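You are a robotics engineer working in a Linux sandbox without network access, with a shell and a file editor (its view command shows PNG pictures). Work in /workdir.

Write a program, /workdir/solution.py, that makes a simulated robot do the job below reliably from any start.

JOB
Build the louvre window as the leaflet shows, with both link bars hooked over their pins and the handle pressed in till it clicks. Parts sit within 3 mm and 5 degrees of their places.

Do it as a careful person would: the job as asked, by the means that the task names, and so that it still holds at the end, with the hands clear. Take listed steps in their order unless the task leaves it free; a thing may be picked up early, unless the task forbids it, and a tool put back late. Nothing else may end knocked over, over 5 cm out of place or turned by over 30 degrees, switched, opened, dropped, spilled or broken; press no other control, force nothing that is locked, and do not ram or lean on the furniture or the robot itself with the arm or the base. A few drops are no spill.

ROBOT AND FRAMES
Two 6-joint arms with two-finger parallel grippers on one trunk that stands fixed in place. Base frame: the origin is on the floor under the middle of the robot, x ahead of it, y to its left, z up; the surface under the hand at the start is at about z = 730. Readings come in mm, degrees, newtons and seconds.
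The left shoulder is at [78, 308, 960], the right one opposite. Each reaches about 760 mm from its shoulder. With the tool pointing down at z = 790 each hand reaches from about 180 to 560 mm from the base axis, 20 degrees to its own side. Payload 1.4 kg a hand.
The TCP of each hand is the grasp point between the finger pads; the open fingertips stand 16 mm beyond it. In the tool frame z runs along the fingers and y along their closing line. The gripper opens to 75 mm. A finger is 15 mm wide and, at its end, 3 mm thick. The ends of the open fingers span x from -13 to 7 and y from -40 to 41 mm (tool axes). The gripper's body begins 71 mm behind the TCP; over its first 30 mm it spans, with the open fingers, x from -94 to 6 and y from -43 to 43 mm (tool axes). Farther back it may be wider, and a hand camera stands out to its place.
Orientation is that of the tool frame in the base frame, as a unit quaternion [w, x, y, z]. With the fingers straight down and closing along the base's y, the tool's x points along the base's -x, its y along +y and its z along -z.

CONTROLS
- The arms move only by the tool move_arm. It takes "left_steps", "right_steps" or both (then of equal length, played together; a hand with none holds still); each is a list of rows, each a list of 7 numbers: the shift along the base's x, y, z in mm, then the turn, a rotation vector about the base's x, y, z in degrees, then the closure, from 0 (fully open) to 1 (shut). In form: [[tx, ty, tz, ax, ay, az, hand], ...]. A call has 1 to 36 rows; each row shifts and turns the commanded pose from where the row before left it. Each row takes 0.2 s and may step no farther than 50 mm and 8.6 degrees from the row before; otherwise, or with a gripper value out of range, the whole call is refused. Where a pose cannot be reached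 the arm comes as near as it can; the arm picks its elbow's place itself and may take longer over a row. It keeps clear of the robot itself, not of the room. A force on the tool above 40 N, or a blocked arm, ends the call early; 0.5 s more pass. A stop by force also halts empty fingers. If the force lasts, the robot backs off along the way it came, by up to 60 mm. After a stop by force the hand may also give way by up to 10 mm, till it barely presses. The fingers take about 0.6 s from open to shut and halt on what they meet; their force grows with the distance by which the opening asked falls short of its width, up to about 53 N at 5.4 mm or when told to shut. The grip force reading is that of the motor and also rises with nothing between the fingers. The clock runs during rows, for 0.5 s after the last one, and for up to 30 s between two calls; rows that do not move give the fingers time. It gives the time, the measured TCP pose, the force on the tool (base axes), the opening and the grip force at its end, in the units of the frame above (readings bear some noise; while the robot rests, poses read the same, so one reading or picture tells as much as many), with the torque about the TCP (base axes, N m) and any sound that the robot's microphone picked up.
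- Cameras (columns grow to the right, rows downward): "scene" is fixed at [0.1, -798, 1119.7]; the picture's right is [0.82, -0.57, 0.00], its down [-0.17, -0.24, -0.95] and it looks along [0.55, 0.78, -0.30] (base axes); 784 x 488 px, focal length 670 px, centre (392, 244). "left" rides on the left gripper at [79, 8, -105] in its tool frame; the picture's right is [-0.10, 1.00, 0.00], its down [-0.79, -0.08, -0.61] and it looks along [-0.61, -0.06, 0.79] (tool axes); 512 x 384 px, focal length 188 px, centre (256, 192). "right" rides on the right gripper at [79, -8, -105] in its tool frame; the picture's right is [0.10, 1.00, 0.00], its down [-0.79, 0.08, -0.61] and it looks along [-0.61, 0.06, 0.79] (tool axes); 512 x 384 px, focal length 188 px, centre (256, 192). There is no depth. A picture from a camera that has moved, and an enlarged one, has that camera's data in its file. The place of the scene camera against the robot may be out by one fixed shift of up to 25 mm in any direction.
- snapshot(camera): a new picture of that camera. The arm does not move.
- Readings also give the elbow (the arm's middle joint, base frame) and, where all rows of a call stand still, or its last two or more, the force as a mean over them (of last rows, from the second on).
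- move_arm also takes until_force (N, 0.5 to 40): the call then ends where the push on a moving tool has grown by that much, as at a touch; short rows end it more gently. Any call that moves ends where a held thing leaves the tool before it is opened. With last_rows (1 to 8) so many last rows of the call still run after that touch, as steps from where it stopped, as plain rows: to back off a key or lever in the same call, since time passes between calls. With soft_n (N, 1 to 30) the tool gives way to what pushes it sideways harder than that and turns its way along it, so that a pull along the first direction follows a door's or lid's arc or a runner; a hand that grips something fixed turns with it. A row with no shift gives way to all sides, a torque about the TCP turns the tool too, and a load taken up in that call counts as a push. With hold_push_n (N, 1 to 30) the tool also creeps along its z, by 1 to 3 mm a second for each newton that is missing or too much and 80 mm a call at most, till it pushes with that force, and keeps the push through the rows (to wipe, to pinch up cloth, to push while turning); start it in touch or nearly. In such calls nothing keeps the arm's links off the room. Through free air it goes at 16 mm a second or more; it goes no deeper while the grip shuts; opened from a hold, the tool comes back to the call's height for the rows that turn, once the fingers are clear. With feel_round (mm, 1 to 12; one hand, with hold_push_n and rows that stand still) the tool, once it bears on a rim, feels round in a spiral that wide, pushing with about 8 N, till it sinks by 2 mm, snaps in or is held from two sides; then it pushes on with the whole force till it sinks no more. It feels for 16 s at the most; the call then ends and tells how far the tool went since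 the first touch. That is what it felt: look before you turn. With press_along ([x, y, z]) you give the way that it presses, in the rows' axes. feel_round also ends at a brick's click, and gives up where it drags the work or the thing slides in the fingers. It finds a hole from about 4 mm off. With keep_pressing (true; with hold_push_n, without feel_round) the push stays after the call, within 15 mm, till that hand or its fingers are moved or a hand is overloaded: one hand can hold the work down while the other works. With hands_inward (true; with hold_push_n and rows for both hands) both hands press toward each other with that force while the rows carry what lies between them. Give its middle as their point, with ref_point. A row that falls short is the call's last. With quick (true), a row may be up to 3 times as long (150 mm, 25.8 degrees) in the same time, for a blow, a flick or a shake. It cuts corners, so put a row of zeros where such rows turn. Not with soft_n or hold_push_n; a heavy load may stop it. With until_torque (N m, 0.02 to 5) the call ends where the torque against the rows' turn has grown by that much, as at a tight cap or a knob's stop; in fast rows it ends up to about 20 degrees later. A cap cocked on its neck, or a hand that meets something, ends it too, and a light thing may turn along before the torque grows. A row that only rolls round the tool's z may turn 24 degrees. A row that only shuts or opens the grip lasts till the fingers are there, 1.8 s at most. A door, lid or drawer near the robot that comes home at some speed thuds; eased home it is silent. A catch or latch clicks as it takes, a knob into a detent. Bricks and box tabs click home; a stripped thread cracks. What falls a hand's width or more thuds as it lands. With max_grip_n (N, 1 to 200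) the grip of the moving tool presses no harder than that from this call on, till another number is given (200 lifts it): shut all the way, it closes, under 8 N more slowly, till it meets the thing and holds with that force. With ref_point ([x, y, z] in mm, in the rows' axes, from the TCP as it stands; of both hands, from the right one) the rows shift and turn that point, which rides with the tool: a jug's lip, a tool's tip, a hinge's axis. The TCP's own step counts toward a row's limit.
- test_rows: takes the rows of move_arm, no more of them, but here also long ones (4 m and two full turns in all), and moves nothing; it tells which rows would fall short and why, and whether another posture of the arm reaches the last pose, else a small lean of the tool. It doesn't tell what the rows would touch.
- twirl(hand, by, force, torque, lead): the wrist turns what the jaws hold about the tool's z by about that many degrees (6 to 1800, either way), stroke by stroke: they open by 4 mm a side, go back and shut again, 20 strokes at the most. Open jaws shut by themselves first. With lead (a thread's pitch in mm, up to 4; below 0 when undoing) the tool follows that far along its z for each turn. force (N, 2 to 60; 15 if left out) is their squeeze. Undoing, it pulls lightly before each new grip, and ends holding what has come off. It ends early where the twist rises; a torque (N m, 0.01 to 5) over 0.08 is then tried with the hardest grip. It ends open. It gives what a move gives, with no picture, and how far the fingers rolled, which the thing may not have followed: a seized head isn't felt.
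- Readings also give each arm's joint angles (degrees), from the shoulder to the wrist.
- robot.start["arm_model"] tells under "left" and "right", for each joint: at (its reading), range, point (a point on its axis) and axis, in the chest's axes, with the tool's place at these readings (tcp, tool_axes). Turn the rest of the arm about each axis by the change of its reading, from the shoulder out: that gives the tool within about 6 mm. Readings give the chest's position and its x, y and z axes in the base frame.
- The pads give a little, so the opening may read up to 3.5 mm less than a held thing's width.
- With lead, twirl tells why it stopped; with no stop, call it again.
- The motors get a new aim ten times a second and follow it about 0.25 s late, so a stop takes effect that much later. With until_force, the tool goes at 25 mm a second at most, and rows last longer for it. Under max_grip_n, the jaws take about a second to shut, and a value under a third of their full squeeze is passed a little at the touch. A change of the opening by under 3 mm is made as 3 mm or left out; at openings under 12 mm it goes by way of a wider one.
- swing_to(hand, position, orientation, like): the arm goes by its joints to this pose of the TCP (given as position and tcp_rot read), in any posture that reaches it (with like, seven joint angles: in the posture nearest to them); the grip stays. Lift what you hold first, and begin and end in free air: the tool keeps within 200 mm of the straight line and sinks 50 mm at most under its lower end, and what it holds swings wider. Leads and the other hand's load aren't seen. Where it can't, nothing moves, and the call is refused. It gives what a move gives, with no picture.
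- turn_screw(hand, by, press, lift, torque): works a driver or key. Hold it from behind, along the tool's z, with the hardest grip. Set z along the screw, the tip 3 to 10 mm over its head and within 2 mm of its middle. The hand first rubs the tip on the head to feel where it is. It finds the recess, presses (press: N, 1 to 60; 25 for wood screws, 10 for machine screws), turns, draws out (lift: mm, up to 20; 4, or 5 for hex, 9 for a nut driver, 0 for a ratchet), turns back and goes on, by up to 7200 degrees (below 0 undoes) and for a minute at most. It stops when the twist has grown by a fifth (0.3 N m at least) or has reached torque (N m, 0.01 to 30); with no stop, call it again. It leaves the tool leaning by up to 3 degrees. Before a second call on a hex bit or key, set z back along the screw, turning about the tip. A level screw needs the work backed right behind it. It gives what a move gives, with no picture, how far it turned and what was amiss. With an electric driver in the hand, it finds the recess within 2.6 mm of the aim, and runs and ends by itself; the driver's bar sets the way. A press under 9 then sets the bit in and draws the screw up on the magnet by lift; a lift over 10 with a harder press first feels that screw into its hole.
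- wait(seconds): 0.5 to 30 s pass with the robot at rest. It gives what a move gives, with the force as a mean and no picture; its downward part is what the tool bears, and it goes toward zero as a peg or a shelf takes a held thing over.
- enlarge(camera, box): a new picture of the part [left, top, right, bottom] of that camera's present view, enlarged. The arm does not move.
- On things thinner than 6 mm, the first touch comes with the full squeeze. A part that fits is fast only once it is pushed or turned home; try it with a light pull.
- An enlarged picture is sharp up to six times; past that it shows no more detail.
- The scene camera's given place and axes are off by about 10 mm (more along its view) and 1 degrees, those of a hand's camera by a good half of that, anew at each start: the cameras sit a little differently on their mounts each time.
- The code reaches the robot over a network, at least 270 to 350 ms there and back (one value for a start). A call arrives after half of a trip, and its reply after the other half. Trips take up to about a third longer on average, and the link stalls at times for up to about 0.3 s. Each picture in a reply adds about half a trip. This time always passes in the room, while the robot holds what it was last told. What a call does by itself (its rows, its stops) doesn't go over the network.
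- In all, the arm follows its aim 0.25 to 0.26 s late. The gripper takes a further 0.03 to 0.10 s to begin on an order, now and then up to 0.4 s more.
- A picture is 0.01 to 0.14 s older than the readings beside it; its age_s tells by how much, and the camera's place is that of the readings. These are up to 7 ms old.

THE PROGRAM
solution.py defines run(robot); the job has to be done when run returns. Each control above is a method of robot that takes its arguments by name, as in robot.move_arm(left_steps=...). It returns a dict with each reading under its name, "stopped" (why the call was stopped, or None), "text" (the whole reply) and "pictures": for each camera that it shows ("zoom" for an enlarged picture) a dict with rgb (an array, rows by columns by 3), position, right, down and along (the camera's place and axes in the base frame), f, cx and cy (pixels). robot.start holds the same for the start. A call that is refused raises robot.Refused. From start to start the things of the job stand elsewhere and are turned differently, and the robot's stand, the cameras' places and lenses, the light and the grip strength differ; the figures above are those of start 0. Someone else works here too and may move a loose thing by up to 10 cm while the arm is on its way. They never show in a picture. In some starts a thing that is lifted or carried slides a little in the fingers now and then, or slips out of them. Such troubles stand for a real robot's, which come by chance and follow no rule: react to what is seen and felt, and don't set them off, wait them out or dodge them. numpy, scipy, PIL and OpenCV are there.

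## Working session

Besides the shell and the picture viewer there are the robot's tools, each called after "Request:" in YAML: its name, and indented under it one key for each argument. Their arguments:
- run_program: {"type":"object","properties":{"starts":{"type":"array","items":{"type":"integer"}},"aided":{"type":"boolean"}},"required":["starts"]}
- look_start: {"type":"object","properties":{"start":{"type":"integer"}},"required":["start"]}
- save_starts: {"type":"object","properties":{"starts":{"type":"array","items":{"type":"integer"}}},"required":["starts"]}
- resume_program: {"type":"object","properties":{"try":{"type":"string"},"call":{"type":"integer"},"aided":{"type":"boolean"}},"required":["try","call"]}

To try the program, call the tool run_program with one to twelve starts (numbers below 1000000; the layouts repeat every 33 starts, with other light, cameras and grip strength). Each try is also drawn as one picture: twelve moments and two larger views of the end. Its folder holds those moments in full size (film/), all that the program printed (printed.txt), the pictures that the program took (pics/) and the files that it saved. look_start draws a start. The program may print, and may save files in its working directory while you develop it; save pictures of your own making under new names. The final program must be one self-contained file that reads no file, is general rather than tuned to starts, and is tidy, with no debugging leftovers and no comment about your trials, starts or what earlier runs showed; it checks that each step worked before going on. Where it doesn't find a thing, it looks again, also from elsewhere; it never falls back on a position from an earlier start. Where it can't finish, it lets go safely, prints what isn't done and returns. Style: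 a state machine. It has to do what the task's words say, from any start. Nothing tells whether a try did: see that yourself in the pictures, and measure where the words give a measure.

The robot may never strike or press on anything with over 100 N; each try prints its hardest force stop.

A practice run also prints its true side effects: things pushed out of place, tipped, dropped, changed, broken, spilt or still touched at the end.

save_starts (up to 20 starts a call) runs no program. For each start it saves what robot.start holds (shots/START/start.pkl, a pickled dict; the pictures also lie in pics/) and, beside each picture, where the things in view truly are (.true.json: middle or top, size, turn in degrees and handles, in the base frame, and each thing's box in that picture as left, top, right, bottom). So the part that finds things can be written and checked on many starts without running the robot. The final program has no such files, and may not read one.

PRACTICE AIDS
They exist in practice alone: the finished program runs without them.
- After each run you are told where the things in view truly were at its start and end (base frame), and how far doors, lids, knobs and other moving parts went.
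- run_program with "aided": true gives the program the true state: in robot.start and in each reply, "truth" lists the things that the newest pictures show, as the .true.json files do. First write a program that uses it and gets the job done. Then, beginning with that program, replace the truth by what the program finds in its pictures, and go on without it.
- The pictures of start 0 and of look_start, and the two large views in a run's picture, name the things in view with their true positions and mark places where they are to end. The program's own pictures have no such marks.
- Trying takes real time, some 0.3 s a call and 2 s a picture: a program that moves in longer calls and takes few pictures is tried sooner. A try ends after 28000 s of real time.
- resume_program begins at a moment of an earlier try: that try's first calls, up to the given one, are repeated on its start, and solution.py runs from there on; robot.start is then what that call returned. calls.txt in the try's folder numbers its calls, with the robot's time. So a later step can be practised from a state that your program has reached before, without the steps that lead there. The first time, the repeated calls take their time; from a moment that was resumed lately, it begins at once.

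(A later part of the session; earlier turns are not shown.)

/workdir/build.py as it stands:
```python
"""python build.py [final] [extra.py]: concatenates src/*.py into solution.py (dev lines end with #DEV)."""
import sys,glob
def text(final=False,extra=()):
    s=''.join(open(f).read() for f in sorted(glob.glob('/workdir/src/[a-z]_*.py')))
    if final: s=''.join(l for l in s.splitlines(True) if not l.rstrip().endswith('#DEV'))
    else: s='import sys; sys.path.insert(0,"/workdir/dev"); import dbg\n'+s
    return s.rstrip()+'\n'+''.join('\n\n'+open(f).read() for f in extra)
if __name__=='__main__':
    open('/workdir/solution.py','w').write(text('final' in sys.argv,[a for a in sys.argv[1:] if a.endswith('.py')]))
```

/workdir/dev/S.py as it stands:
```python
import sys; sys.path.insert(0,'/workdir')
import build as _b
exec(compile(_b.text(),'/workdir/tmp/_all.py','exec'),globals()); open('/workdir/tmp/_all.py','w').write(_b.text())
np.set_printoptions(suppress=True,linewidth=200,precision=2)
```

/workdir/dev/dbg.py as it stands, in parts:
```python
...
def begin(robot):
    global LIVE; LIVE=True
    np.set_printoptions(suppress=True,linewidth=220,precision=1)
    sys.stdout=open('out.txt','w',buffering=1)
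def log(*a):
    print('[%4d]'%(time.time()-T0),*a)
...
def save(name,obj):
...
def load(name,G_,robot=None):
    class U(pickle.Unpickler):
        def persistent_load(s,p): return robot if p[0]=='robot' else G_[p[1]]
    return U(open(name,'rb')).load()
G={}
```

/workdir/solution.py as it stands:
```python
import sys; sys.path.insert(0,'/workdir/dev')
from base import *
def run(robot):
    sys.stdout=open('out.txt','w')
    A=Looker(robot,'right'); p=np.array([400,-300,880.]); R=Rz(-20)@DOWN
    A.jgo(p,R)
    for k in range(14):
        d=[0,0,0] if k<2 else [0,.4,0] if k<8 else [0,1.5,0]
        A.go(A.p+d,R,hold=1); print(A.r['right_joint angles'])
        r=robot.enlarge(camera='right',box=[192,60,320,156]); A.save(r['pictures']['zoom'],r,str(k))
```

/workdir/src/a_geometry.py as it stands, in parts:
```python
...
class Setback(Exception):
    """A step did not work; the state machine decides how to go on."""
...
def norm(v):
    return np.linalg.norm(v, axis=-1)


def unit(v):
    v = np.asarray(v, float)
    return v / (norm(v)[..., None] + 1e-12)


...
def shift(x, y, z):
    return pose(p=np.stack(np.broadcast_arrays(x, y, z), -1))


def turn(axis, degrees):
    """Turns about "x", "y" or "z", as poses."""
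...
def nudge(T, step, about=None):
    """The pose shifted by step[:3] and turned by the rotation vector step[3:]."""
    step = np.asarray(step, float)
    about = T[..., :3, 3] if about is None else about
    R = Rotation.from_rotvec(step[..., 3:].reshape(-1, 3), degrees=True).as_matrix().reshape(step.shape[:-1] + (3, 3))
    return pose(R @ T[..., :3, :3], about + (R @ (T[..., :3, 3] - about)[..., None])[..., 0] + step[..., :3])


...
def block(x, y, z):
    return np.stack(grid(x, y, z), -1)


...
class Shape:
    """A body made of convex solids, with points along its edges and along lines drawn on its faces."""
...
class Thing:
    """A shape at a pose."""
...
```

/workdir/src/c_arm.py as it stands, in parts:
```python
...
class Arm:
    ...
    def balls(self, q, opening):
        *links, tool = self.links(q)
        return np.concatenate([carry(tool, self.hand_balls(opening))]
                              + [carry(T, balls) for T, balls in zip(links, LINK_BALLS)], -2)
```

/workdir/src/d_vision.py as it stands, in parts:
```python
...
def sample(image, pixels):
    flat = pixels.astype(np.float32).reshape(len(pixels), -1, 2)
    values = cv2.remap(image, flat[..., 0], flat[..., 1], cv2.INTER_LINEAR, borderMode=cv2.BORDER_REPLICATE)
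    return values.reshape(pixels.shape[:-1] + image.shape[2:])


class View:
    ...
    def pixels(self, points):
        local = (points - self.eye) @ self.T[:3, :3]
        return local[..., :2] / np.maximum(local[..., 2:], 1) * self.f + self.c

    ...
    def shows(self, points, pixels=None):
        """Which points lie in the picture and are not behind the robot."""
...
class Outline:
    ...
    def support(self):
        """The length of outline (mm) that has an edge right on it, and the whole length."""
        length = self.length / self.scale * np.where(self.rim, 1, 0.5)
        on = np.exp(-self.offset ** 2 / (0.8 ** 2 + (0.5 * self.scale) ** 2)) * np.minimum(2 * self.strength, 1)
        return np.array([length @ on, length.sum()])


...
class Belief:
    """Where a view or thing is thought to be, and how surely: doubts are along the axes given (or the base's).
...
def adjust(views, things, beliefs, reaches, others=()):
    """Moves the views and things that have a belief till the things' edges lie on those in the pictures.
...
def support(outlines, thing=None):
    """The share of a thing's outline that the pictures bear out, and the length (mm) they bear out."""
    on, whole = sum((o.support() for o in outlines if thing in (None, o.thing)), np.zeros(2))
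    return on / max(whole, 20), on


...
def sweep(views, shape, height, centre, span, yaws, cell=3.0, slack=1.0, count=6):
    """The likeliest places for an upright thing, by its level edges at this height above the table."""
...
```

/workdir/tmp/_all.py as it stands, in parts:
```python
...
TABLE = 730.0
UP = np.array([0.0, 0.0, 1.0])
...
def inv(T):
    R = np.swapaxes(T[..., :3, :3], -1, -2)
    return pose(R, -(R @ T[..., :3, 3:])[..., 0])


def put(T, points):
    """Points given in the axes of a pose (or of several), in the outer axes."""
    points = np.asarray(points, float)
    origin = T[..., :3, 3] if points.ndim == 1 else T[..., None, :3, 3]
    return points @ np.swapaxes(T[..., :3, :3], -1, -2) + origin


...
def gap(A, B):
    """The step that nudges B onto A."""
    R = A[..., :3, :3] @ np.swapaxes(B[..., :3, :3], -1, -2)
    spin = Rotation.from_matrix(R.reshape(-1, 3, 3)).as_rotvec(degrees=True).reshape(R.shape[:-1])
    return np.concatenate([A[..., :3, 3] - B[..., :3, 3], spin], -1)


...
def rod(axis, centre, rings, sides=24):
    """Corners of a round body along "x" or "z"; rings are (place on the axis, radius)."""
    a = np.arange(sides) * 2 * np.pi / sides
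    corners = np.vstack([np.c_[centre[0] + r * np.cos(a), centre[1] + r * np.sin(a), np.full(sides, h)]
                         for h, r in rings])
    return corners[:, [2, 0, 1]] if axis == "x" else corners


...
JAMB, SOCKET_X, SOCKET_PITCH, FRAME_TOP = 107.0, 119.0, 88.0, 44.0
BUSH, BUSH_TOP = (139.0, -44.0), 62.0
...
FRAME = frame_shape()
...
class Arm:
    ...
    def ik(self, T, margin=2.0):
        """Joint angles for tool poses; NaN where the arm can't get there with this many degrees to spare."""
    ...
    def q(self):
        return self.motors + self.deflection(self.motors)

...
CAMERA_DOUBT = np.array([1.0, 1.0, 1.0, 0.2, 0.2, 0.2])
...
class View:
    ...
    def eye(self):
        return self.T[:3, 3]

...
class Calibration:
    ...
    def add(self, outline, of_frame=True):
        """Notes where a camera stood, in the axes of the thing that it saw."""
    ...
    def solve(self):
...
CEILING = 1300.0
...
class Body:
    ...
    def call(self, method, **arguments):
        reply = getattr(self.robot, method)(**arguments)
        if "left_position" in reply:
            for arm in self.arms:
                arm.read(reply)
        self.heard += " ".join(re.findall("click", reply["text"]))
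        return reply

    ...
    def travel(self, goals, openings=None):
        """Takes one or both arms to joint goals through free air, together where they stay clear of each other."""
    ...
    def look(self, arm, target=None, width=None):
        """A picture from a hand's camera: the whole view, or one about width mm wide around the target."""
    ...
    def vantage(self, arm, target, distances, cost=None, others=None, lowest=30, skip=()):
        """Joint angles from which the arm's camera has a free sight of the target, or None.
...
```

View /workdir/tmp/s1.png

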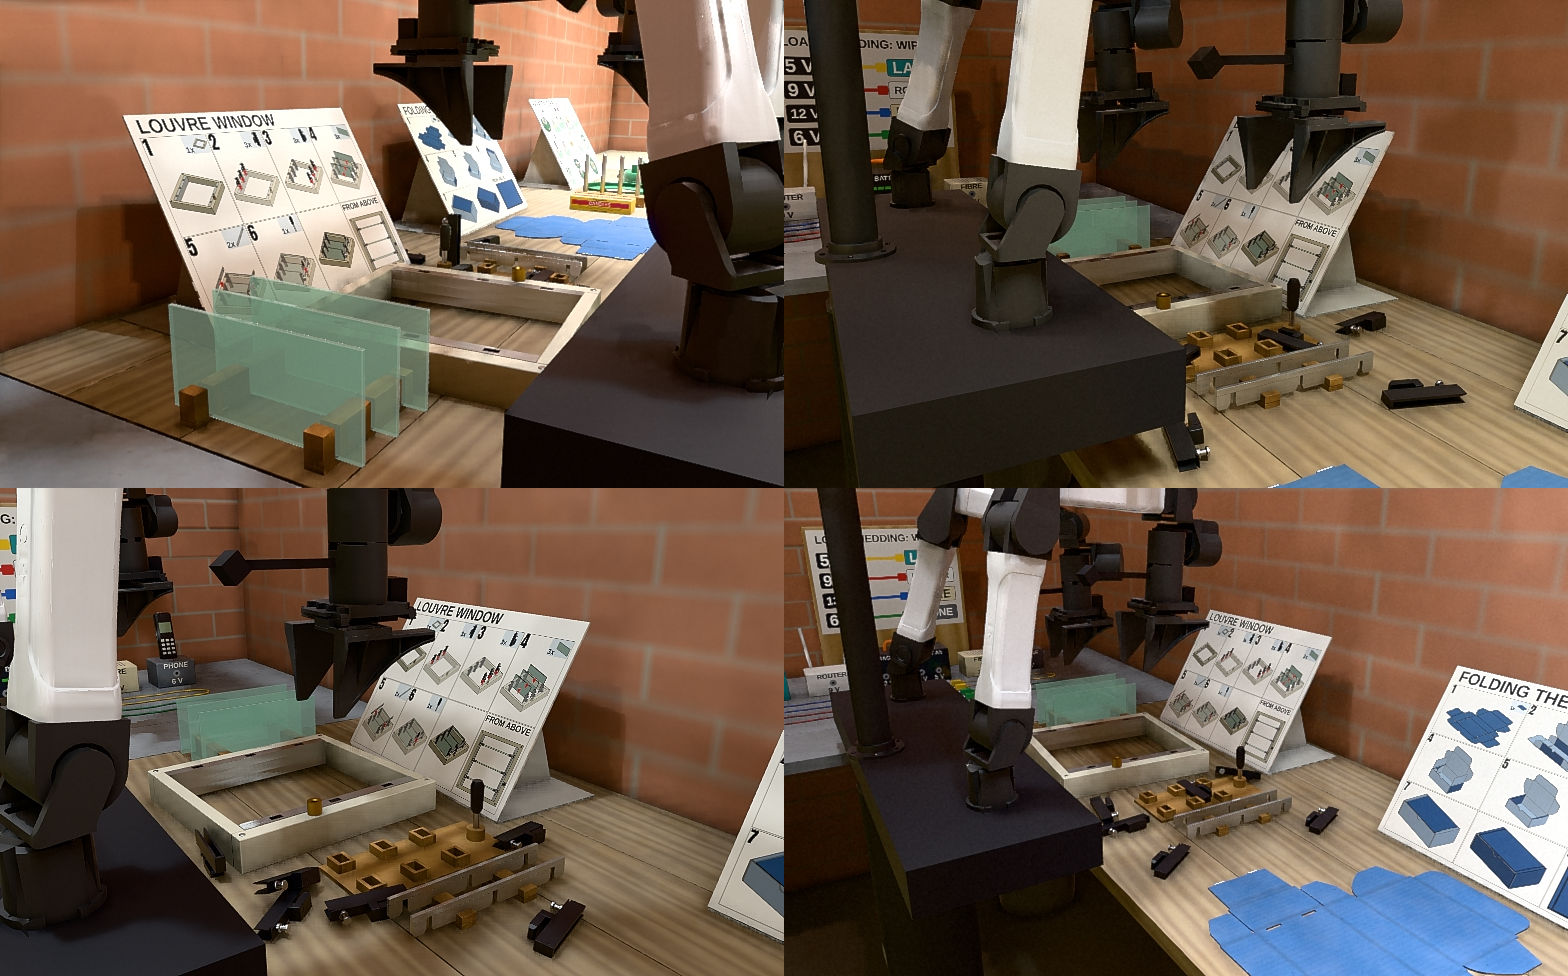

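```bash
cd /workdir
cat > src/f_scene.py <<'E'
# ---------------------------------------------------------------- finding things

WORKPLACE = np.array([400.0, 50.0, TABLE + 30])
CLUTTER = Shape([block((150, 900), (-900, 900), (0, 125)), block((520, 900), (-900, 900), (0, 190)),
                 block((590, 900), (-900, 900), (0, 270))], 900)


class Scene(Body):
    """Finds the frame and the parts, and keeps track of them."""

    def __init__(self, robot):
        super().__init__(robot)
        self.frame, self.clutter = None, Thing(CLUTTER, shift(0, 0, TABLE))
        self.things.append(self.clutter)

    def visit(self, wishes, variety=0.0):
        """Takes arms to where they see a target from about a direction: {arm: (target, direction, distances)}."""
        goals = {}
        for arm, (target, direction, distances) in wishes.items():
            earlier = np.array([arm.q] + [sighting[0] for sighting in self.calibration.sightings[arm]])

            def cost(directions, q):
                novelty = np.minimum(cdist(q, earlier).min(1), 85)
                return 220 * norm(directions - unit(direction)) - variety * novelty

            other = self.other(arm)
            others = np.vstack([self.balls(other, goals.get(other))] if other in goals or other not in wishes
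                               else [self.balls(other, np.array([0.0, 0, 90, 80, 90, 0]))])
            goals[arm] = self.vantage(arm, target, distances, cost, others, skip=[self.clutter])
            if goals[arm] is None:
                raise Setback(f"the {arm.side} hand finds no place to look from")
        self.travel(goals)

    def match_frame(self, view, centre, span, yaws):
        """The frame as one picture shows it, allowing for a camera that is some degrees off."""
        start, trials = view.T, []

        def attempt(T, camera):
            view.T, frame = start, Thing(FRAME, T)
            belief = Belief(view, [25, 25, 25, 4, 4, 4])
            view.T = camera
            outlines = adjust([view], [frame], [belief], (10, 8, 6, 5, 4, 3, 2, 2))
            trials.append((support(outlines)[1], T, view.T))

        for T in sweep([view], FRAME, FRAME_TOP, centre, span, yaws, cell=4.0, count=4):
            attempt(T, start)
        _, T, camera = max(trials, key=lambda trial: trial[0])
        for step in np.vstack([np.eye(6)[2:5], -np.eye(6)[2:5]]) * [1, 1, 12, 3, 3, 1]:
            attempt(T, nudge(camera, step, T[:3, 3] + FRAME_TOP * UP))
        _, T, view.T = max(trials, key=lambda trial: trial[0])
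        return T

    def find_frame(self, view):
        """Looks for the frame anywhere in front of the robot; the brass bush tells which way round it lies."""
        frame = Thing(FRAME, self.match_frame(view, WORKPLACE, 240, np.arange(0, 180, 3)))
        share, length = support(adjust([view], [frame], [], (2,)))
        spots = [put(frame.T @ turn("z", yaw), rod("z", BUSH, [(FRAME_TOP + 5, 5)], 8)) for yaw in (0, 180)]
        colours = [sample(view.image, view.pixels(spot)).mean(0) + 5 for spot in spots]
        brass = [np.log(green / blue) for _, green, blue in colours]
        dbg.log("frame", share, length, brass, frame.T[:3, 3])  #DEV
        if share < 0.55 or length < 1100 or abs(brass[0] - brass[1]) < 0.3 or not view.shows(np.array(spots)).all():
            return None
        return frame.T @ turn("z", 180 * int(brass[1] > brass[0]))

    def sight_frame(self, view, rough=False):
        """Sets a view's pose by the frame and calibrates with it; tells whether the frame was seen well."""
        start = view.T
        if rough:
            yaw = gap(self.frame.T, np.eye(4))[5]
            seen = self.match_frame(view, self.frame.T[:3, 3], 50, yaw + np.arange(-9, 10, 3))
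            view.T = self.frame.T @ inv(seen) @ view.T
        others = [thing for thing in self.things if thing is not self.clutter]
        others += [arm.held for arm in self.arms if arm.held]
        outlines = adjust([view], [self.frame], [Belief(view, 3 * CAMERA_DOUBT)], (5, 4, 3, 2, 1.5, 1.5), others)
        share, length = support(outlines)
        dbg.log("sight", view.arm.side, view.n, "%.2f %d" % (share, length), gap(view.T, start))  #DEV
        if share < 0.55 or length < 400:
            view.T = start
            return False
        self.calibration.add(outlines[0])
        self.calibration.solve()
        return True


E
cat > probe1.py <<'E'
def run(robot):
    dbg.G=globals(); dbg.begin(robot); S=Scene(robot); L,R=S.arms; truth={}
    def note(r):
        for t in r.get('truth',[]): truth[t['name'],tuple(t['centre'])]=t
    note(robot.start); call=S.call
    def call2(m,**k): r=call(m,**k); note(r); return r
    S.call=call2
    try:
        S.visit({R:(WORKPLACE,(-.2,-.45,.87),(330,380)),L:(WORKPLACE,(-.2,.45,.87),(330,380))})
        V={a:S.look(a) for a in(R,L)}
        for a in V:
            T=S.find_frame(V[a])
            if T is not None: break
        S.frame=S.calibration.frame=Thing(FRAME,T); S.things.append(S.frame)
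        for a in V: V[a].T=V[a].T_read; S.sight_frame(V[a],True)
        for a in V: S.look(a,put(a.tool,[0,0,8]),125).tag='fingers'
        c=S.frame.centre
        for dr,dl in (((.1,-.75,.65),(.1,.75,.65)),((-.55,-.3,.75),(-.3,.8,.6)),((0,-.3,1),(-.2,.9,.5)),((0,-.9,.5),(0,.2,1))):
            S.visit({R:(c,dr,(270,360)),L:(c,dl,(270,360))},2.0)
            for a in V: S.sight_frame(S.look(a),True)
        for a in V: S.look(a,put(a.tool,[0,0,8]),125).tag='fingers'
        dbg.log(np.sqrt(np.diag(S.calibration.cov)),S.calibration.chi,L.errors,R.errors,gap(S.frame.T,np.eye(4)),[t for t in truth.values() if 'frame' in t['name']])
        g=lambda n:np.array(sorted([t['centre'] for t in truth.values() if t['name']==n],key=lambda c:-c[1])[0],float)
        sl,ba,ha=g('glass slat')-[0,55,0],g('link bar')-[0,20,0],g('louvre handle')
        for (tr,dr,wr),(dl,wl) in zip(((ba,(0,-.7,.7),270),(ba,(-.3,.1,1),270),(ha-[80,0,30],(0,0,1),280),(ha,(-.7,-.4,.5),130)),(((0,0,1),330),((-.7,-.1,.7),300),((0,.7,.7),330),((-.3,-.5,.8),330))):
            S.visit({R:(tr,dr,(220,300)),L:(sl,dl,(260,330))})
            for a,t,w in((R,tr,wr),(L,sl,wl)):
                v=S.look(a); S.sight_frame(v); z=S.look(a,t,w); z.tag='part'; z.T=v.T
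        dbg.log(np.sqrt(np.diag(S.calibration.cov)),S.calibration.chi,L.errors,R.errors,gap(S.frame.T,np.eye(4)))
    finally:
        del S.call; dbg.save('data.pkl',(S,dbg.VIEWS,list(truth.values())))
E
cat > dev/mock.py <<'E'
"""Kinematic stand-in for the robot: checks calls, returns the start's pictures."""
import pickle,numpy as np,copy
from scipy.spatial.transform import Rotation
class Mock:
    class Refused(Exception): pass
    def __init__(s,G,k):
        s.G=G; s.start=pickle.load(open(f'/workdir/shots/{k}/start.pkl','rb')); s.A={d:G['Arm'](d,s.start) for d in('left','right')}
        s.T={d:s.A[d].tool for d in s.A}; s.w={d:75. for d in s.A}; s.t=0; s.n=0
    def reply(s,**k):
        r=dict(stopped=None,text='',time=s.t,**k); s.n+=1
        for d,a in s.A.items():
            T=s.T[d]; q=a.ik(T,-99); r[d+'_position']=T[:3,3].round(1); r[d+'_tcp_rot']=np.roll(Rotation.from_matrix(T[:3,:3]).as_quat(),1).round(3)
            r[d+'_joint angles']=np.insert(q,2,0).round(1); r[d+'_width']=s.w[d]; r[d+'_contact_force']=[0,0,0]
        return r
    def move_arm(s,**k):
        for d in s.A:
            rows=k.get(d+'_steps')
            if rows:
                assert len(rows)<=36; n=len(rows)
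                for r in rows:
                    assert np.linalg.norm(r[:3])<=50 and np.linalg.norm(r[3:6])<=8.6 and 0<=r[6]<=1,r
                    s.T[d]=s.G['nudge'](s.T[d],r[:6]); s.w[d]=75*(1-r[6])
        s.t+=n*.2+.9; return s.reply()
    def snapshot(s,camera): s.t+=.6; return s.reply(pictures={camera:s.start['pictures'][camera]})
    def enlarge(s,camera,box): s.t+=.6; return dict(text='',stopped=None,pictures={'zoom':s.start['pictures'][camera]})
E
cat > tmp/t3.py <<'E'
import sys,pickle,time; sys.path.insert(0,'dev')
from S import *; from mock import Mock
for k in range(0,33,2):
    m=Mock(globals(),k); S=Scene(m); L,R=S.arms; t=time.time()
    S.visit({R:(WORKPLACE,(-.2,-.45,.87),(330,380)),L:(WORKPLACE,(-.2,.45,.87),(330,380))})
    c=np.array([np.random.uniform(315,479),np.random.uniform(-70,164),761]); o=[]
    for dr,dl in (((.1,-.75,.65),(.1,.75,.65)),((-.55,-.3,.75),(-.3,.8,.6)),((0,-.3,1),(-.2,.9,.5)),((0,-.9,.5),(0,.2,1))):
        S.visit({R:(c,dr,(270,360)),L:(c,dl,(270,360))},2.0); o.append(R.q.round().astype(int).tolist())
    print(k,'%.1f'%(time.time()-t),'sim %.0f'%m.t,m.n,o)
E
python tmp/t3.py
```

```text
0 0.6 sim 18 5 [[9, 33, 77, 77, 51, -57], [46, 6, 112, 41, 87, 8], [47, 2, 100, 53, 90, -82], [-1, -4, 132, 17, 43, -68]]
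2 0.6 sim 19 5 [[11, 29, 85, 74, 51, -56], [49, 4, 114, 41, 89, 11], [50, 0, 102, 53, 91, -79], [7, -5, 136, 27, 40, -87]]
4 0.7 sim 18 5 [[8, 34, 76, 78, 51, -59], [45, 5, 113, 41, 87, 7], [46, 1, 101, 53, 89, -84], [-2, -4, 131, 19, 42, -70]]
6 1.0 sim 19 6 [[11, 34, 65, 69, 64, -52], [28, 23, 86, 56, 96, 17], [40, 36, 70, 53, 100, -67], [1, 18, 107, 40, 38, -96]]
8 0.8 sim 22 7 [[21, 34, 77, 68, 50, -43], [55, 18, 98, 43, 91, 17], [56, 15, 86, 55, 94, -74], [25, 4, 131, 6, 59, -44]]
10 1.0 sim 21 6 [[17, 20, 87, 40, 63, -58], [35, 15, 98, 37, 70, 19], [42, 40, 62, 48, 99, -52], [10, 18, 101, 48, 53, -87]]
12 0.7 sim 20 5 [[17, 16, 92, 39, 63, -59], [34, 18, 104, 25, 82, 21], [42, 34, 69, 47, 97, -52], [10, 16, 111, 27, 41, -82]]
14 0.8 sim 22 7 [[24, 40, 66, 70, 50, -39], [56, 26, 86, 46, 91, 18], [57, 24, 74, 58, 94, -73], [29, 10, 124, 5, 62, -41]]
16 0.6 sim 22 7 [[23, 36, 72, 68, 50, -40], [56, 22, 92, 45, 91, 18], [57, 19, 80, 56, 94, -73], [28, 7, 128, 5, 61, -42]]
18 0.8 sim 19 6 [[19, 37, 61, 67, 66, -44], [39, 18, 83, 60, 109, 25], [45, 33, 69, 50, 100, -60], [11, 16, 110, 27, 42, -82]]
20 0.9 sim 24 6 [[23, 33, 69, 66, 69, -46], [41, 26, 83, 58, 99, 30], [15, 27, 95, 52, 55, 106], [19, 12, 117, 14, 56, -52]]
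22 0.9 sim 23 6 [[30, 24, 81, 37, 70, -48], [43, 26, 92, 29, 85, 39], [21, 39, 70, 76, 54, 102], [17, 35, 79, 49, 36, -25]]
24 0.6 sim 21 5 [[17, 23, 91, 47, 61, -54], [35, 19, 94, 54, 96, 24], [7, 27, 96, 57, 55, 97], [10, 11, 118, 21, 50, -62]]
26 0.6 sim 20 5 [[26, 28, 90, 36, 58, -48], [46, 14, 97, 37, 77, 29], [18, 24, 95, 25, 60, 112], [20, 31, 87, 47, 48, -37]]
28 0.5 sim 20 5 [[37, 29, 89, 36, 62, -36], [59, 15, 96, 35, 84, 40], [28, 29, 91, 63, 52, 109], [31, 20, 102, 23, 65, -20]]
30 0.6 sim 22 7 [[25, 39, 68, 68, 50, -37], [57, 26, 86, 46, 92, 19], [58, 24, 73, 58, 95, -72], [30, 10, 125, 4, 63, -40]]
32 0.6 sim 19 5 [[26, 36, 68, 44, 61, -53], [51, 39, 67, 54, 89, 14], [53, 44, 59, 51, 92, -65], [23, 12, 114, 13, 54, -58]]
```

```bash
cd /workdir; python build.py probe1.py
```

```text
(no output)
```

Request:
run_program:
  starts: [4,7,22,32]
  aided: true

```text
start 4: the program ran to its end; ended at 66 s after 41 calls; force stops 0; side effects: none; picture: runs/014_start4/film.png
truly, at the start (base frame, mm): louvre frame middle [350.0, 145.0, 761.0], turned -92.0 degrees; glass slat middle [362.0, 450.0, 786.0], turned 0.0 degrees; glass slat middle [362.0, 395.0, 786.0], turned 0.0 degrees; glass slat middle [362.0, 340.0, 786.0], turned 0.0 degrees; slat clip middle [204.0, -165.0, 738.0], turned -167.0 degrees; slat clip middle [229.0, -73.0, 738.0], turned 159.0 degrees; slat clip middle [482.0, -154.0, 743.0], turned 111.0 degrees; slat clip middle [221.0, -138.0, 749.0], turned -59.0 degrees; slat clip middle [295.0, -307.0, 738.0], turned -121.0 degrees; slat clip middle [362.0, -87.0, 744.0], turned 1.0 degrees; link bar middle [362.0, -197.0, 748.0], turned -90.0 degrees; link bar middle [362.0, -237.0, 748.0], turned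 -90.0 degrees; louvre handle middle [454.0, -107.0, 776.0], turned 90.0 degrees; blue mailer left wall top middle [257.0, -426.0, 731.0], turned to 0.0 degrees (shut 90.0, open 0.0); blue mailer left outer wall middle [257.0, -456.0, 731.0], turned to -0.0 degrees (shut 90.0, open 0.0); blue mailer left inner wall middle [257.0, -395.0, 731.0], turned to 0.0 degrees (shut 90.0, open 0.0)
truly, at the end (base frame, mm): louvre frame middle [350.0, 145.0, 761.0], turned -92.0 degrees; glass slat middle [362.0, 450.0, 786.0], turned 0.0 degrees; glass slat middle [362.0, 395.0, 786.0], turned 0.0 degrees; glass slat middle [362.0, 340.0, 786.0], turned 0.0 degrees; slat clip middle [204.0, -165.0, 738.0], turned -167.0 degrees; slat clip middle [229.0, -73.0, 738.0], turned 159.0 degrees; slat clip middle [482.0, -154.0, 743.0], turned 111.0 degrees; slat clip middle [221.0, -138.0, 749.0], turned -59.0 degrees; slat clip middle [295.0, -307.0, 738.0], turned -121.0 degrees; slat clip middle [362.0, -87.0, 744.0], turned 1.0 degrees; link bar middle [362.0, -197.0, 748.0], turned -90.0 degrees; link bar middle [362.0, -237.0, 748.0], turned -90.0 degrees; louvre handle middle [454.0, -107.0, 776.0], turned 90.0 degrees; louvre leaflet middle [621.0, 125.0, 863.0], turned -90.0 degrees; blue mailer left inner wall middle [257.0, -395.0, 731.0], turned to 0.0 degrees (shut 90.0, open 0.0)
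truly, parts that move: blue mailer left wall top turns from 90 (shut) to 0 (open) degrees: 0 at the start, 0 to 0 on the way, 0 at the end; blue mailer left outer wall turns from 90 (shut) to 0 (open) degrees: -0 at the start, -0 to -0 on the way, -0 at the end; blue mailer left inner wall turns from 90 (shut) to 0 (open) degrees: 0 at the start, 0 to 0 on the way, 0 at the end; blue mailer left lid wing turns from 90 (shut) to 0 (open) degrees: 0 at the start, 0 to 0 on the way, 0 at the end; blue mailer left back ear turns from 90 (shut) to 0 (open) degrees: 0 at the start, 0 to 0 on the way, 0 at the end

start 7: the program ran to its end; ended at 62 s after 40 calls; force stops 0; side effects: none; picture: runs/014_start7/film.png
truly, at the start (base frame, mm): louvre frame middle [393.0, 46.0, 761.0], turned -98.0 degrees; glass slat middle [462.0, 350.0, 786.0], turned 0.0 degrees; glass slat middle [462.0, 295.0, 786.0], turned 0.0 degrees; glass slat middle [462.0, 240.0, 786.0], turned 0.0 degrees; slat clip middle [283.0, -157.0, 738.0], turned -109.0 degrees; slat clip middle [550.0, -467.0, 738.0], turned 154.0 degrees; slat clip middle [293.0, -329.0, 738.0], turned -8.0 degrees; slat clip middle [422.0, -378.0, 738.0], turned 134.0 degrees; slat clip middle [430.0, -418.0, 738.0], turned -46.0 degrees; slat clip middle [262.0, -274.0, 738.0], turned -23.0 degrees; link bar middle [462.0, -297.0, 748.0], turned -90.0 degrees; link bar middle [462.0, -337.0, 748.0], turned -90.0 degrees; louvre handle middle [554.0, -207.0, 776.0], turned 90.0 degrees; blue mailer left front ear middle [274.0, -563.0, 731.0], turned to -0.0 degrees (shut 90.0, open 0.0); blue mailer left inner wall middle [357.0, -495.0, 731.0], turned to 0.0 degrees (shut 90.0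, open 0.0); blue mailer left wall top middle [357.0, -526.0, 731.0], turned to 0.0 degrees (shut 90.0, open 0.0)
truly, at the end (base frame, mm): louvre frame middle [393.0, 46.0, 761.0], turned -98.0 degrees; glass slat middle [462.0, 350.0, 786.0], turned 0.0 degrees; glass slat middle [462.0, 295.0, 786.0], turned 0.0 degrees; glass slat middle [462.0, 240.0, 786.0], turned 0.0 degrees; slat clip middle [283.0, -157.0, 738.0], turned -109.0 degrees; slat clip middle [293.0, -329.0, 738.0], turned -8.0 degrees; slat clip middle [422.0, -378.0, 738.0], turned 134.0 degrees; slat clip middle [430.0, -418.0, 738.0], turned -46.0 degrees; slat clip middle [262.0, -274.0, 738.0], turned -23.0 degrees; link bar middle [462.0, -297.0, 748.0], turned -90.0 degrees; link bar middle [462.0, -337.0, 748.0], turned -90.0 degrees; louvre handle middle [554.0, -207.0, 776.0], turned 90.0 degrees; louvre leaflet middle [709.0, 72.0, 863.0], turned -96.0 degrees; blue mailer left inner wall middle [357.0, -495.0, 731.0], turned to 0.0 degrees (shut 90.0, open 0.0); blue mailer left wall top middle [357.0, -526.0, 731.0], turned to 0.0 degrees (shut 90.0, open 0.0); blue mailer left back ear middle [440.0, -563.0, 731.0], turned to 0.0 degrees (shut 90.0, open 0.0)
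truly, parts that move: blue mailer left front ear turns from 90 (shut) to 0 (open) degrees: -0 at the start, -0 to -0 on the way, -0 at the end; blue mailer left inner wall turns from 90 (shut) to 0 (open) degrees: 0 at the start, 0 to 0 on the way, 0 at the end; blue mailer left wall top turns from 90 (shut) to 0 (open) degrees: 0 at the start, 0 to 0 on the way, 0 at the end; blue mailer left back ear turns from 90 (shut) to 0 (open) degrees: 0 at the start, 0 to 0 on the way, 0 at the end; blue mailer left outer wall turns from 90 (shut) to 0 (open) degrees: -0 at the start, -0 to -0 on the way, -0 at the end

start 22: the program ran to its end; ended at 64 s after 40 calls; force stops 0; side effects: none; picture: runs/014_start22/film.png
truly, at the start (base frame, mm): louvre frame middle [339.0, 13.0, 761.0], turned -87.0 degrees; glass slat middle [362.0, 350.0, 786.0], turned 0.0 degrees; glass slat middle [362.0, 295.0, 786.0], turned 0.0 degrees; glass slat middle [362.0, 240.0, 786.0], turned 0.0 degrees; slat clip middle [247.0, -240.0, 753.0], turned 112.0 degrees; slat clip middle [221.0, -222.0, 738.0], turned 160.0 degrees; slat clip middle [573.0, -220.0, 738.0], turned -80.0 degrees; slat clip middle [472.0, -408.0, 738.0], turned 73.0 degrees; slat clip middle [430.0, -242.0, 744.0], turned 17.0 degrees; slat clip middle [200.0, -370.0, 738.0], turned -17.0 degrees; link bar middle [362.0, -297.0, 748.0], turned -90.0 degrees; link bar middle [362.0, -337.0, 748.0], turned -90.0 degrees; louvre handle middle [454.0, -207.0, 776.0], turned 90.0 degrees; blue mailer left inner wall middle [257.0, -495.0, 731.0], turned to 0.0 degrees (shut 90.0, open 0.0); blue mailer left wall top middle [257.0, -526.0, 731.0], turned to 0.0 degrees (shut 90.0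, open 0.0); blue mailer left back ear middle [340.0, -563.0, 731.0], turned to 0.0 degrees (shut 90.0, open 0.0)
truly, at the end (base frame, mm): louvre frame middle [339.0, 13.0, 761.0], turned -87.0 degrees; glass slat middle [362.0, 350.0, 786.0], turned 0.0 degrees; glass slat middle [362.0, 295.0, 786.0], turned 0.0 degrees; glass slat middle [362.0, 240.0, 786.0], turned 0.0 degrees; slat clip middle [247.0, -240.0, 753.0], turned 112.0 degrees; slat clip middle [221.0, -222.0, 738.0], turned 160.0 degrees; slat clip middle [573.0, -220.0, 738.0], turned -80.0 degrees; slat clip middle [472.0, -408.0, 738.0], turned 73.0 degrees; slat clip middle [430.0, -242.0, 744.0], turned 17.0 degrees; slat clip middle [200.0, -370.0, 738.0], turned -17.0 degrees; link bar middle [362.0, -297.0, 748.0], turned -90.0 degrees; link bar middle [362.0, -337.0, 748.0], turned -90.0 degrees; louvre handle middle [454.0, -207.0, 776.0], turned 90.0 degrees; louvre leaflet middle [618.0, 60.0, 863.0], turned -90.0 degrees; blue mailer left inner wall middle [257.0, -495.0, 731.0], turned to 0.0 degrees (shut 90.0, open 0.0); blue mailer left lid wing middle [425.0, -575.0, 731.0], turned to 0.0 degrees (shut 90.0, open 0.0)
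truly, parts that move: blue mailer left inner wall turns from 90 (shut) to 0 (open) degrees: 0 at the start, 0 to 0 on the way, 0 at the end; blue mailer left wall top turns from 90 (shut) to 0 (open) degrees: 0 at the start, 0 to 0 on the way, 0 at the end; blue mailer left back ear turns from 90 (shut) to 0 (open) degrees: 0 at the start, 0 to 0 on the way, 0 at the end; blue mailer left lid wing turns from 90 (shut) to 0 (open) degrees: 0 at the start, 0 to 0 on the way, 0 at the end

start 32: the program ran to its end; ended at 62 s after 40 calls; force stops 0; side effects: none; picture: runs/014_start32/film.png
truly, at the start (base frame, mm): louvre frame middle [479.0, -64.0, 761.0], turned -88.0 degrees; glass slat middle [512.0, 250.0, 786.0], turned 0.0 degrees; glass slat middle [512.0, 195.0, 786.0], turned 0.0 degrees; glass slat middle [512.0, 140.0, 786.0], turned 0.0 degrees; slat clip middle [487.0, -295.0, 781.0], turned 142.0 degrees; slat clip middle [554.0, -518.0, 738.0], turned 34.0 degrees; slat clip middle [645.0, -275.0, 741.0], turned 161.0 degrees; slat clip middle [522.0, -294.0, 752.0], turned -87.0 degrees; slat clip middle [342.0, -320.0, 738.0], turned -141.0 degrees; slat clip middle [641.0, -364.0, 741.0], turned 88.0 degrees; link bar middle [512.0, -397.0, 748.0], turned -90.0 degrees; link bar middle [512.0, -437.0, 748.0], turned -90.0 degrees; louvre handle middle [604.0, -307.0, 776.0], turned 90.0 degrees; green plug middle [330.0, 579.0, 738.0], turned 0.0 degrees; blue mailer left front ear middle [325.0, -663.0, 731.0], turned to -0.0 degrees (shut 90.0, open 0.0); blue mailer left inner wall middle [407.0, -595.0, 731.0], turned to 0.0 degrees (shut 90.0, open 0.0)
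truly, at the end (base frame, mm): louvre frame middle [479.0, -64.0, 761.0], turned -88.0 degrees; glass slat middle [512.0, 250.0, 786.0], turned 0.0 degrees; glass slat middle [512.0, 195.0, 786.0], turned 0.0 degrees; glass slat middle [512.0, 140.0, 786.0], turned 0.0 degrees; slat clip middle [487.0, -295.0, 781.0], turned 142.0 degrees; slat clip middle [645.0, -275.0, 741.0], turned 161.0 degrees; slat clip middle [522.0, -294.0, 752.0], turned -87.0 degrees; slat clip middle [342.0, -320.0, 738.0], turned -141.0 degrees; slat clip middle [641.0, -364.0, 741.0], turned 88.0 degrees; link bar middle [512.0, -397.0, 748.0], turned -90.0 degrees; link bar middle [512.0, -437.0, 748.0], turned -90.0 degrees; louvre handle middle [604.0, -307.0, 776.0], turned 90.0 degrees; louvre leaflet middle [782.0, -69.0, 863.0], turned -90.0 degrees; blue mailer left inner wall middle [407.0, -595.0, 731.0], turned to 0.0 degrees (shut 90.0, open 0.0); blue mailer left wall top middle [407.0, -625.0, 731.0], turned to 0.0 degrees (shut 90.0, open 0.0)
truly, parts that move: blue mailer left front ear turns from 90 (shut) to 0 (open) degrees: -0 at the start, -0 to -0 on the way, -0 at the end; blue mailer left inner wall turns from 90 (shut) to 0 (open) degrees: 0 at the start, 0 to 0 on the way, 0 at the end; blue mailer left wall top turns from 90 (shut) to 0 (open) degrees: 0 at the start, 0 to 0 on the way, 0 at the end; blue mailer left back ear turns from 90 (shut) to 0 (open) degrees: 0 at the start, 0 to 0 on the way, 0 at the end
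```

```bash
cd /workdir; cut -c1-330 runs/014_start7/out.txt; for k in 4 22 32; do echo; grep -v " move " runs/014_start$k/out.txt | cut -c1-250; done
```

```text
[   6]    move right 14 to [400.4 -87.5 962. ] err [ 0.8 -0.6 -2.3] dq [-0.1  0.1  0.3 -0.4  0.   0.2] F [-4.5 -0.8 -0.5] w 75.0 
[   6]    move left 9 to [409.4 164.  964.8] err [-0.9 -0.5 -0.8] dq [ 0.2  0.3 -0.2  0.3  0.2  0.2] F [-2.5  0.3 -1.1] w 75.0 
[  16] frame 0.7684722169670899 1829.955356386474 [np.float32(0.10657326), np.float32(0.44759482)] [388.  46. 730.]
[  17] sight right 0 0.78 1869 [-17.9   1.3  -3.4  -0.1  -2.8   0.2]
[  19] sight left 1 0.71 1718 [15.5 -3.5 -1.  -0.6 -1.5  2.5]
[  30]    move right 16 to [437.2 -50.8 914.3] err [-1.4  0.9  0.2] dq [ 0.3  0.1 -0.3  0.6  0.2 -0.1] F [-0.3 -0.5  0.4] w 75.0 
[  30]    move left 12 to [424.1 161.4 906.9] err [1.1 0.8 0.9] dq [-0.4  0.2 -0.4  0.3 -0.5 -0.2] F [ 2.2 -0.1  0.5] w 75.0 
[  33] sight right 4 0.84 1959 [-5.  -2.5  1.8 -0.7 -0.6 -0.6]
[  37] sight left 5 0.78 1957 [ 3.1  0.6 -0.2  0.5  1.5 -0.6]
[  42]    move right 13 to [300.5  27.1 923.3] err [ 1.1 -0.3 -0. ] dq [-0.2 -0.2  0.4 -0.5 -0.1 -0.6] F [-0.3 -0.5  0.8] w 75.0 
[  42]    move left 13 to [368.8 162.5 932.6] err [ 0.7  0.  -1.2] dq [ 0.1  0.3 -0.4  0.4  0.3 -0.6] F [ 4.3  1.1 -1.3] w 75.0 
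[  45] sight right 6 0.54 1316 [  8.2 -13.    7.5  -0.4   2.5   1.5]
[  49] sight left 7 0.74 1531 [-0.2  4.1  0.8 -0.2  0.8 -1. ]
[  56]    move right 14 to [345.7 -23.8 928.2] err [-0.3  0.7  1.5] dq [-0.2 -0.1 -0.5  0.5 -0.6 -0.4] F [0.4 2.1 0.4] w 75.0 
[  57]    move left 14 to [395.8 165.3 908.5] err [-0.6  0.1  2.6] dq [-0.3 -0.4 -0.5  1.1 -0.7 -0.1] F [ 2.8 -0.1 -0.1] w 75.0 
[  60] sight right 8 0.77 1936 [-3.6  1.9 -5.  -0.1  0.6  0.1]
[  64] sight left 9 0.70 1629 [-3.7  2.8 -1.4  0.1 -0.2 -0.2]
[  68]    move right 11 to [ 400.5 -111.6  921.1] err [-0.1  1.2  1.3] dq [ 0.3 -0.2 -0.  -0.2  0.4  0.5] F [3.4 1.3 1.2] w 75.0 
[  73]    move left 15 to [322.8  64.8 960.6] err [-0.1 -0.3 -3.6] dq [-0.2  0.4  0.3 -0.5 -0.5 -0. ] F [-0.7  2.4 -0.1] w 75.0 
[  76] sight right 10 0.76 1847 [ 0.7  1.6  3.5  0.  -0.2  0.4]
[  80] sight left 11 0.77 2046 [ 1.1 -3.8 -1.4  0.6  0.2 -0.3]
[  85] [0.3 0.3 0.4 0.2 0.1 0.5 0.  0.1 0.2 0.3 1.2 0.7 0.9 0.1 0.3 0.4 0.2 0.4 0.7 0.4 0.1 0.5 0.  0.1 0.3 0.4 1.2 0.9 1.1 0.1 0.3 0.4 1.1 2.  0.2] [ 4.1  2.6  2.2 10.5  9.7  4.1 15.3  8.4  3.9] [-0.1 -0.5  0.9 -2.1  0.8  4.9 -0.   0.1 -0.1  0.4  2.2  1.4 -2.5 -0.1  0.  -0.3] [-0.1  0.  -0.1 -0.8  0.2 -4.   0.  -0.1  0.1 -0.6  
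[  88]    move right 8 to [ 464.9 -366.   930.7] err [ 0.1  0.4 -1.7] dq [-0.1  0.3  0.1 -0.1 -0.3  0. ] F [-3.   2.4 -0.5] w 75.0 
[  88]    move left 7 to [438.6 251.4 967.5] err [-0.6  0.6  0.6] dq [ 0.1 -0.1  0.1  0.1  0.4  0. ] F [-0.4 -1.1  0.2] w 75.0 
[  90] sight right 14 0.50 579 [-0.7  1.7  1.   0.1 -0.2  0.1]
[  94] sight left 16 0.78 1046 [ 1.1 -0.8  0.6 -0.4 -0.2 -0.1]
[ 102]    move right 11 to [ 405.6 -274.   908.6] err [1.2 1.1 2.4] dq [ 0.  -0.3 -0.1 -0.  -0.1 -0.3] F [2.1 0.4 0. ] w 75.0 
[ 102]    move left 16 to [346.6 202.1 920.5] err [ 0.2 -2.1  2.5] dq [ 0.5  0.  -0.6  0.5  0.4  0.3] F [ 3.8 -1.9  0.7] w 75.0 
[ 104] sight right 18 0.79 135 [-0.3  0.8  3.8 -0.1  0.1 -0.2]
[ 108] sight left 20 0.74 1995 [-0.1  0.7 -0.4 -0.1 -0.2  0.1]
[ 114]    move right 6 to [ 462.3 -141.   936.3] err [-1.2 -0.7 -3. ] dq [ 0.1  0.2  0.3 -0.1  0.3  0. ] F [-2.1 -0.9 -0.6] w 75.0 
[ 114]    move left 11 to [495.  397.7 960. ] err [ 0.4  2.1 -2.6] dq [-0.1  0.5 -0.3  0.   0.3  0.3] F [-4.4 -2.8 -1.6] w 75.0 
[ 116] sight right 22 0.78 1142 [ 0.6 -0.3  1.2 -0.  -0.  -0.1]
[ 119] sight left 24 0.33 916 [ 4.1 -0.1  5.2  0.6 -0.1 -0.4]
[ 127]    move right 15 to [ 433.  -233.8  916.6] err [ 0.4 -0.9  1.6] dq [ 0.1 -0.1 -0.3  0.4  0.6  0.2] F [ 0.8 -0.9 -0.2] w 75.0 
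[ 127]    move left 16 to [463.2 169.  917.8] err [ 1.4 -1.6  0.7] dq [ 0.3  0.3 -0.8  0.2  0.3 -0.2] F [-6.4  3.3 -1.6] w 75.0 
[ 129] sight right 26 0.73 1893 [0.4 1.1 0.8 0.1 0.1 0.4]
[ 132] sight left 28 0.73 1170 [-1.   0.7 -1.5 -0.2 -0.2  0.3]
[ 134] [0.2 0.3 0.3 0.2 0.1 0.5 0.  0.1 0.2 0.3 1.1 0.6 0.6 0.1 0.3 0.4 0.2 0.4 0.5 0.3 0.1 0.5 0.  0.1 0.3 0.3 1.1 0.7 0.9 0.1 0.3 0.4 0.9 1.5 0.2] [ 2.7  2.7  3.6  8.6 18.7  5.3  1.   6.1  1.6 19.3 12.5  1.9  2.   6.4] [-0.  -0.7  1.1 -2.3  0.7  5.1  0.   0.1  0.2  0.3  2.8  1.2 -2.6 -0.1  0.1 -0.3] [-0.1 -0.1 -0.  -0.9  0.2 -

[  15] frame 0.7239151948143498 1496.6912089691064 [np.float32(0.18623799), np.float32(1.2234571)] [360. 146. 730.]
[  17] sight right 0 0.74 1555 [25.2 -2.1  4.3  0.4  4.1  0.5]
[  19] sight left 1 0.80 1695 [-12.5  -4.   -5.1   2.   -0.9  -1.1]
[  34] sight right 4 0.59 1523 [ -0.3 -34.2   5.6  -0.6  -0.3  -0.1]
[  38] sight left 5 0.78 1855 [-3.2  1.2  4.4  0.5  0.8 -0.6]
[  46] sight right 6 0.73 1372 [ 4.9  5.  -1.6 -0.7  0.6  0.8]
[  51] sight left 7 0.62 1505 [ 0.1  1.8 -0.8 -0.5 -0.1 -0.1]
[  65] sight right 8 0.76 1914 [-8.2  9.3 -4.4  1.1 -1.   0. ]
[  69] sight left 9 0.64 1745 [ 1.6 -0.4  0.  -0.2  0.3  0.1]
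[  82] sight right 10 0.67 1660 [-0.8  3.7  2.6 -0.5 -0.6  0. ]
[  86] sight left 11 0.81 1753 [-1.2  1.4 -0.   0.4 -0.3  0.6]
[  90] [0.2 0.2 0.4 0.3 0.1 0.5 0.  0.1 0.3 0.4 1.3 1.  1.1 0.1 0.3 0.4 0.1 0.5 0.8 0.5 0.1 0.5 0.1 0.1 0.3 0.3 1.2 1.1 1.  0.1 0.3 0.4 0.9 1.3 0.2] [   3.     1.5    5.6    3.4    7.4   10.1 1835.3   23.2   13.7    4.1] [ 1.8 -0.1  0.3 -0.7  2.4 -1.
[  97] sight right 14 0.70 1367 [ 2.6  2.8  2.4 -0.   0.1 -0.1]
[ 101] sight left 16 0.74 1107 [-0.4 -3.9  0.8  0.2 -0.1  0. ]
[ 111] sight right 18 0.67 407 [-0.6  1.8  1.5 -0.4 -0.  -0.4]
[ 115] sight left 20 0.65 1355 [-0.6 -0.8 -1.9 -0.  -0.6 -0. ]
[ 124] sight right 22 0.87 1180 [ 0.3  2.7  1.5 -0.8 -0.2  0. ]
[ 127] sight left 24 0.55 1196 [-0.6  0.8 -0.7 -0.2 -0.1 -0. ]
[ 137] sight right 26 0.67 1494 [-0.5 -0.9 -3.8  0.3 -0.2  0.7]
[ 141] sight left 28 0.70 1832 [ 0.9  1.6 -1.  -0.4  0.   0.3]
[ 143] [0.2 0.2 0.3 0.2 0.1 0.5 0.  0.1 0.2 0.3 1.1 0.7 0.7 0.1 0.3 0.4 0.1 0.2 0.4 0.3 0.1 0.5 0.  0.1 0.2 0.3 1.1 0.8 0.7 0.1 0.3 0.4 0.6 0.8 0.1] [   8.6    3.8    3.     9.7    7.8    7.5   11.4    2.7    6.4   18.5 1976.8   22.9   11.6    6.5   

[  14] frame 0.47187742378915604 991.8424546189099 [np.float32(0.17492259), np.float32(0.38443044)] [336.  -6. 730.]
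[  18] frame 0.562194064497319 1322.8369601976824 [np.float32(0.19687709), np.float32(0.67267585)] [316.   6. 730.]
[  19] sight right 0 0.59 1277 [21.  -3.7  7.8 -0.3  7.6  3.4]
[  20] sight left 1 0.57 1312 [-4.5 -7.8  5.8  1.8 -0.1 -5.3]
[  36] sight right 4 0.38 790 [12.1  6.6  4.2 -0.4 -1.5  4.2]
[  38] sight left 5 0.79 1768 [-46.8  -4.8  -3.3  -1.1  -2.9   4.1]
[  50] sight right 6 0.38 517 [-13.7  25.8   2.1   2.2  -0.1   2.1]
[  54] sight left 7 0.52 915 [  4.7 -24.5 -14.6  -4.9  -0.8   0.5]
[  63] sight right 8 0.44 857 [-6.8 75.9  5.6 -4.6  1.1  3.9]
[  66] sight left 9 0.48 806 [-25.7 -29.8  20.    2.4  -0.2   0.6]
[  76] sight right 10 0.40 890 [71.5 -2.8  5.6  0.1 -4.7  9.5]
[  80] sight left 11 0.58 1079 [-54.8  -1.9  -4.9  -4.6  -2.9   5.4]
[  85] [0.9 1.2 1.6 0.9 0.5 1.2 0.1 0.1 0.5 0.5 3.1 3.1 3.5 0.4 0.4 0.5 0.9 1.3 1.9 1.1 0.5 1.3 0.1 0.1 0.5 0.5 3.8 3.8 3.8 0.5 0.5 0.5 4.7 5.8 0.9] [   1.4 2314.6 3308.7    0.1] [ 2.1 -1.1  1.3  0.2  1.  -3.8  0.  -0.  -0.   0.   0.2 11.2  5.7  0.3 
[  92] sight right 14 0.32 685 [-0.3 -3.5  2.  -0.1  0.2 -0.2]
[  96] sight left 16 0.54 485 [-1.5  2.6  0.9 -0.1  0.9  1.5]
[ 106] sight right 18 0.30 526 [ 0.4 -1.  -2.9  0.4 -0.   0.2]
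[ 110] sight left 20 0.23 502 [ 0.6  0.1  0.2 -0.   0.2 -0.2]
[ 118] sight right 22 0.29 428 [-0.6  0.8 -3.6 -0.3  0.1 -0.4]
[ 123] sight left 24 0.19 475 [-0.3 -4.7  2.5  0.6  0.4  0.1]
[ 132] sight right 26 0.29 726 [-1.1  0.1 -1.8  0.2 -0.2  0. ]
[ 136] sight left 28 0.30 583 [-2.1  0.8  0.9 -0.4 -0.4 -0.1]
[ 138] [0.9 1.2 1.6 0.9 0.5 1.2 0.1 0.1 0.5 0.5 3.1 3.1 3.5 0.4 0.4 0.5 0.9 1.3 1.9 1.1 0.5 1.3 0.1 0.1 0.5 0.5 3.8 3.8 3.8 0.5 0.5 0.5 4.7 5.8 0.9] [   1.4 2314.6 3308.7    0.1] [ 2.1 -1.1  1.3  0.2  1.  -3.8  0.  -0.  -0.   0.   0.2 11.2  5.7  0.3 

[  15] frame 0.8144805881777764 1956.4118905342839 [np.float32(0.028478712), np.float32(1.4787822)] [492. -58. 730.]
[  17] sight right 0 0.83 2002 [17.9 -1.3 11.1 -0.4  2.8  0.7]
[  19] sight left 1 0.54 1313 [-19.9  10.8   6.    2.9   0.3  -1.9]
[  34] sight right 4 0.81 2037 [-1.7 -7.1 -8.1  0.6 -0.8  0.2]
[  38] sight left 5 0.43 1128 [-8.1  6.8  8.2  3.1  0.1 -0.6]
[  46] sight right 6 0.75 1848 [-2.4  4.7 -0.4 -0.6  0.   0.2]
[  50] sight left 7 0.43 1096 [-20.4  19.9   1.6   1.9   1.   -0.5]
[  65] sight right 8 0.76 1964 [ 0.8  2.9  0.5 -0.1  0.1  0.2]
[  68] sight left 9 0.44 1101 [-4.6 37.9  7.1  0.5  0.5  3. ]
[  77] sight right 10 0.75 1533 [ 0.7 -0.7  0.2 -0.   0.1  0.2]
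[  80] sight left 11 0.55 1501 [-0.5 -4.8 12.8  2.7 -0.3  1.1]
[  84] [ 1.5  2.5  2.5  2.5  2.5  2.5  0.1  0.1  0.5  0.5  4.   4.   4.   0.5  0.5  0.5  1.5  0.3  0.5  0.3  0.1  0.5  0.   0.1  0.3  0.3  1.2  0.7  1.   0.1  0.3  0.4  6.5 10.7  1.5] [5.4 0.5 7.1 3.9 1.9] [0. 0. 0. 0. 0. 0. 0. 0. 0. 0. 0. 0. 0. 0. 0
[  91] sight right 14 0.26 201 [ 1.2  1.5 -0.1 -0.2 -0.2  0.4]
[  95] sight left 16 0.36 739 [-4.5 -2.1 -0.   0.2 -0.1  0.7]
[ 104] sight right 18 0.69 932 [-0.9  2.9  3.  -0.4 -0.3  0.1]
[ 108] sight left 20 0.24 505 [-1.4  1.6 -1.4 -0.4 -0.1  0.1]
[ 117] sight right 22 0.51 1061 [ 2.3 -1.   0.7  0.1  0.4 -0.1]
[ 121] sight left 24 0.19 426 [-0.6 -1.5  1.   0.2 -0.6 -0.1]
[ 132] sight right 26 0.85 1319 [1.9 0.3 1.6 0.1 0.1 0.3]
[ 135] sight left 28 0.22 524 [-1.4 -1.   2.4  0.4 -0.4 -0.6]
[ 137] [ 1.5  2.5  2.5  2.5  2.5  2.5  0.1  0.1  0.5  0.5  4.   4.   4.   0.5  0.5  0.5  1.5  0.2  0.4  0.2  0.1  0.5  0.   0.1  0.3  0.3  1.2  0.5  0.8  0.1  0.3  0.4  6.4 10.6  1.5] [ 6.8  1.  11.2  2.9  2.  16.7  7.8] [0. 0. 0. 0. 0. 0. 0. 0. 0. 0
```

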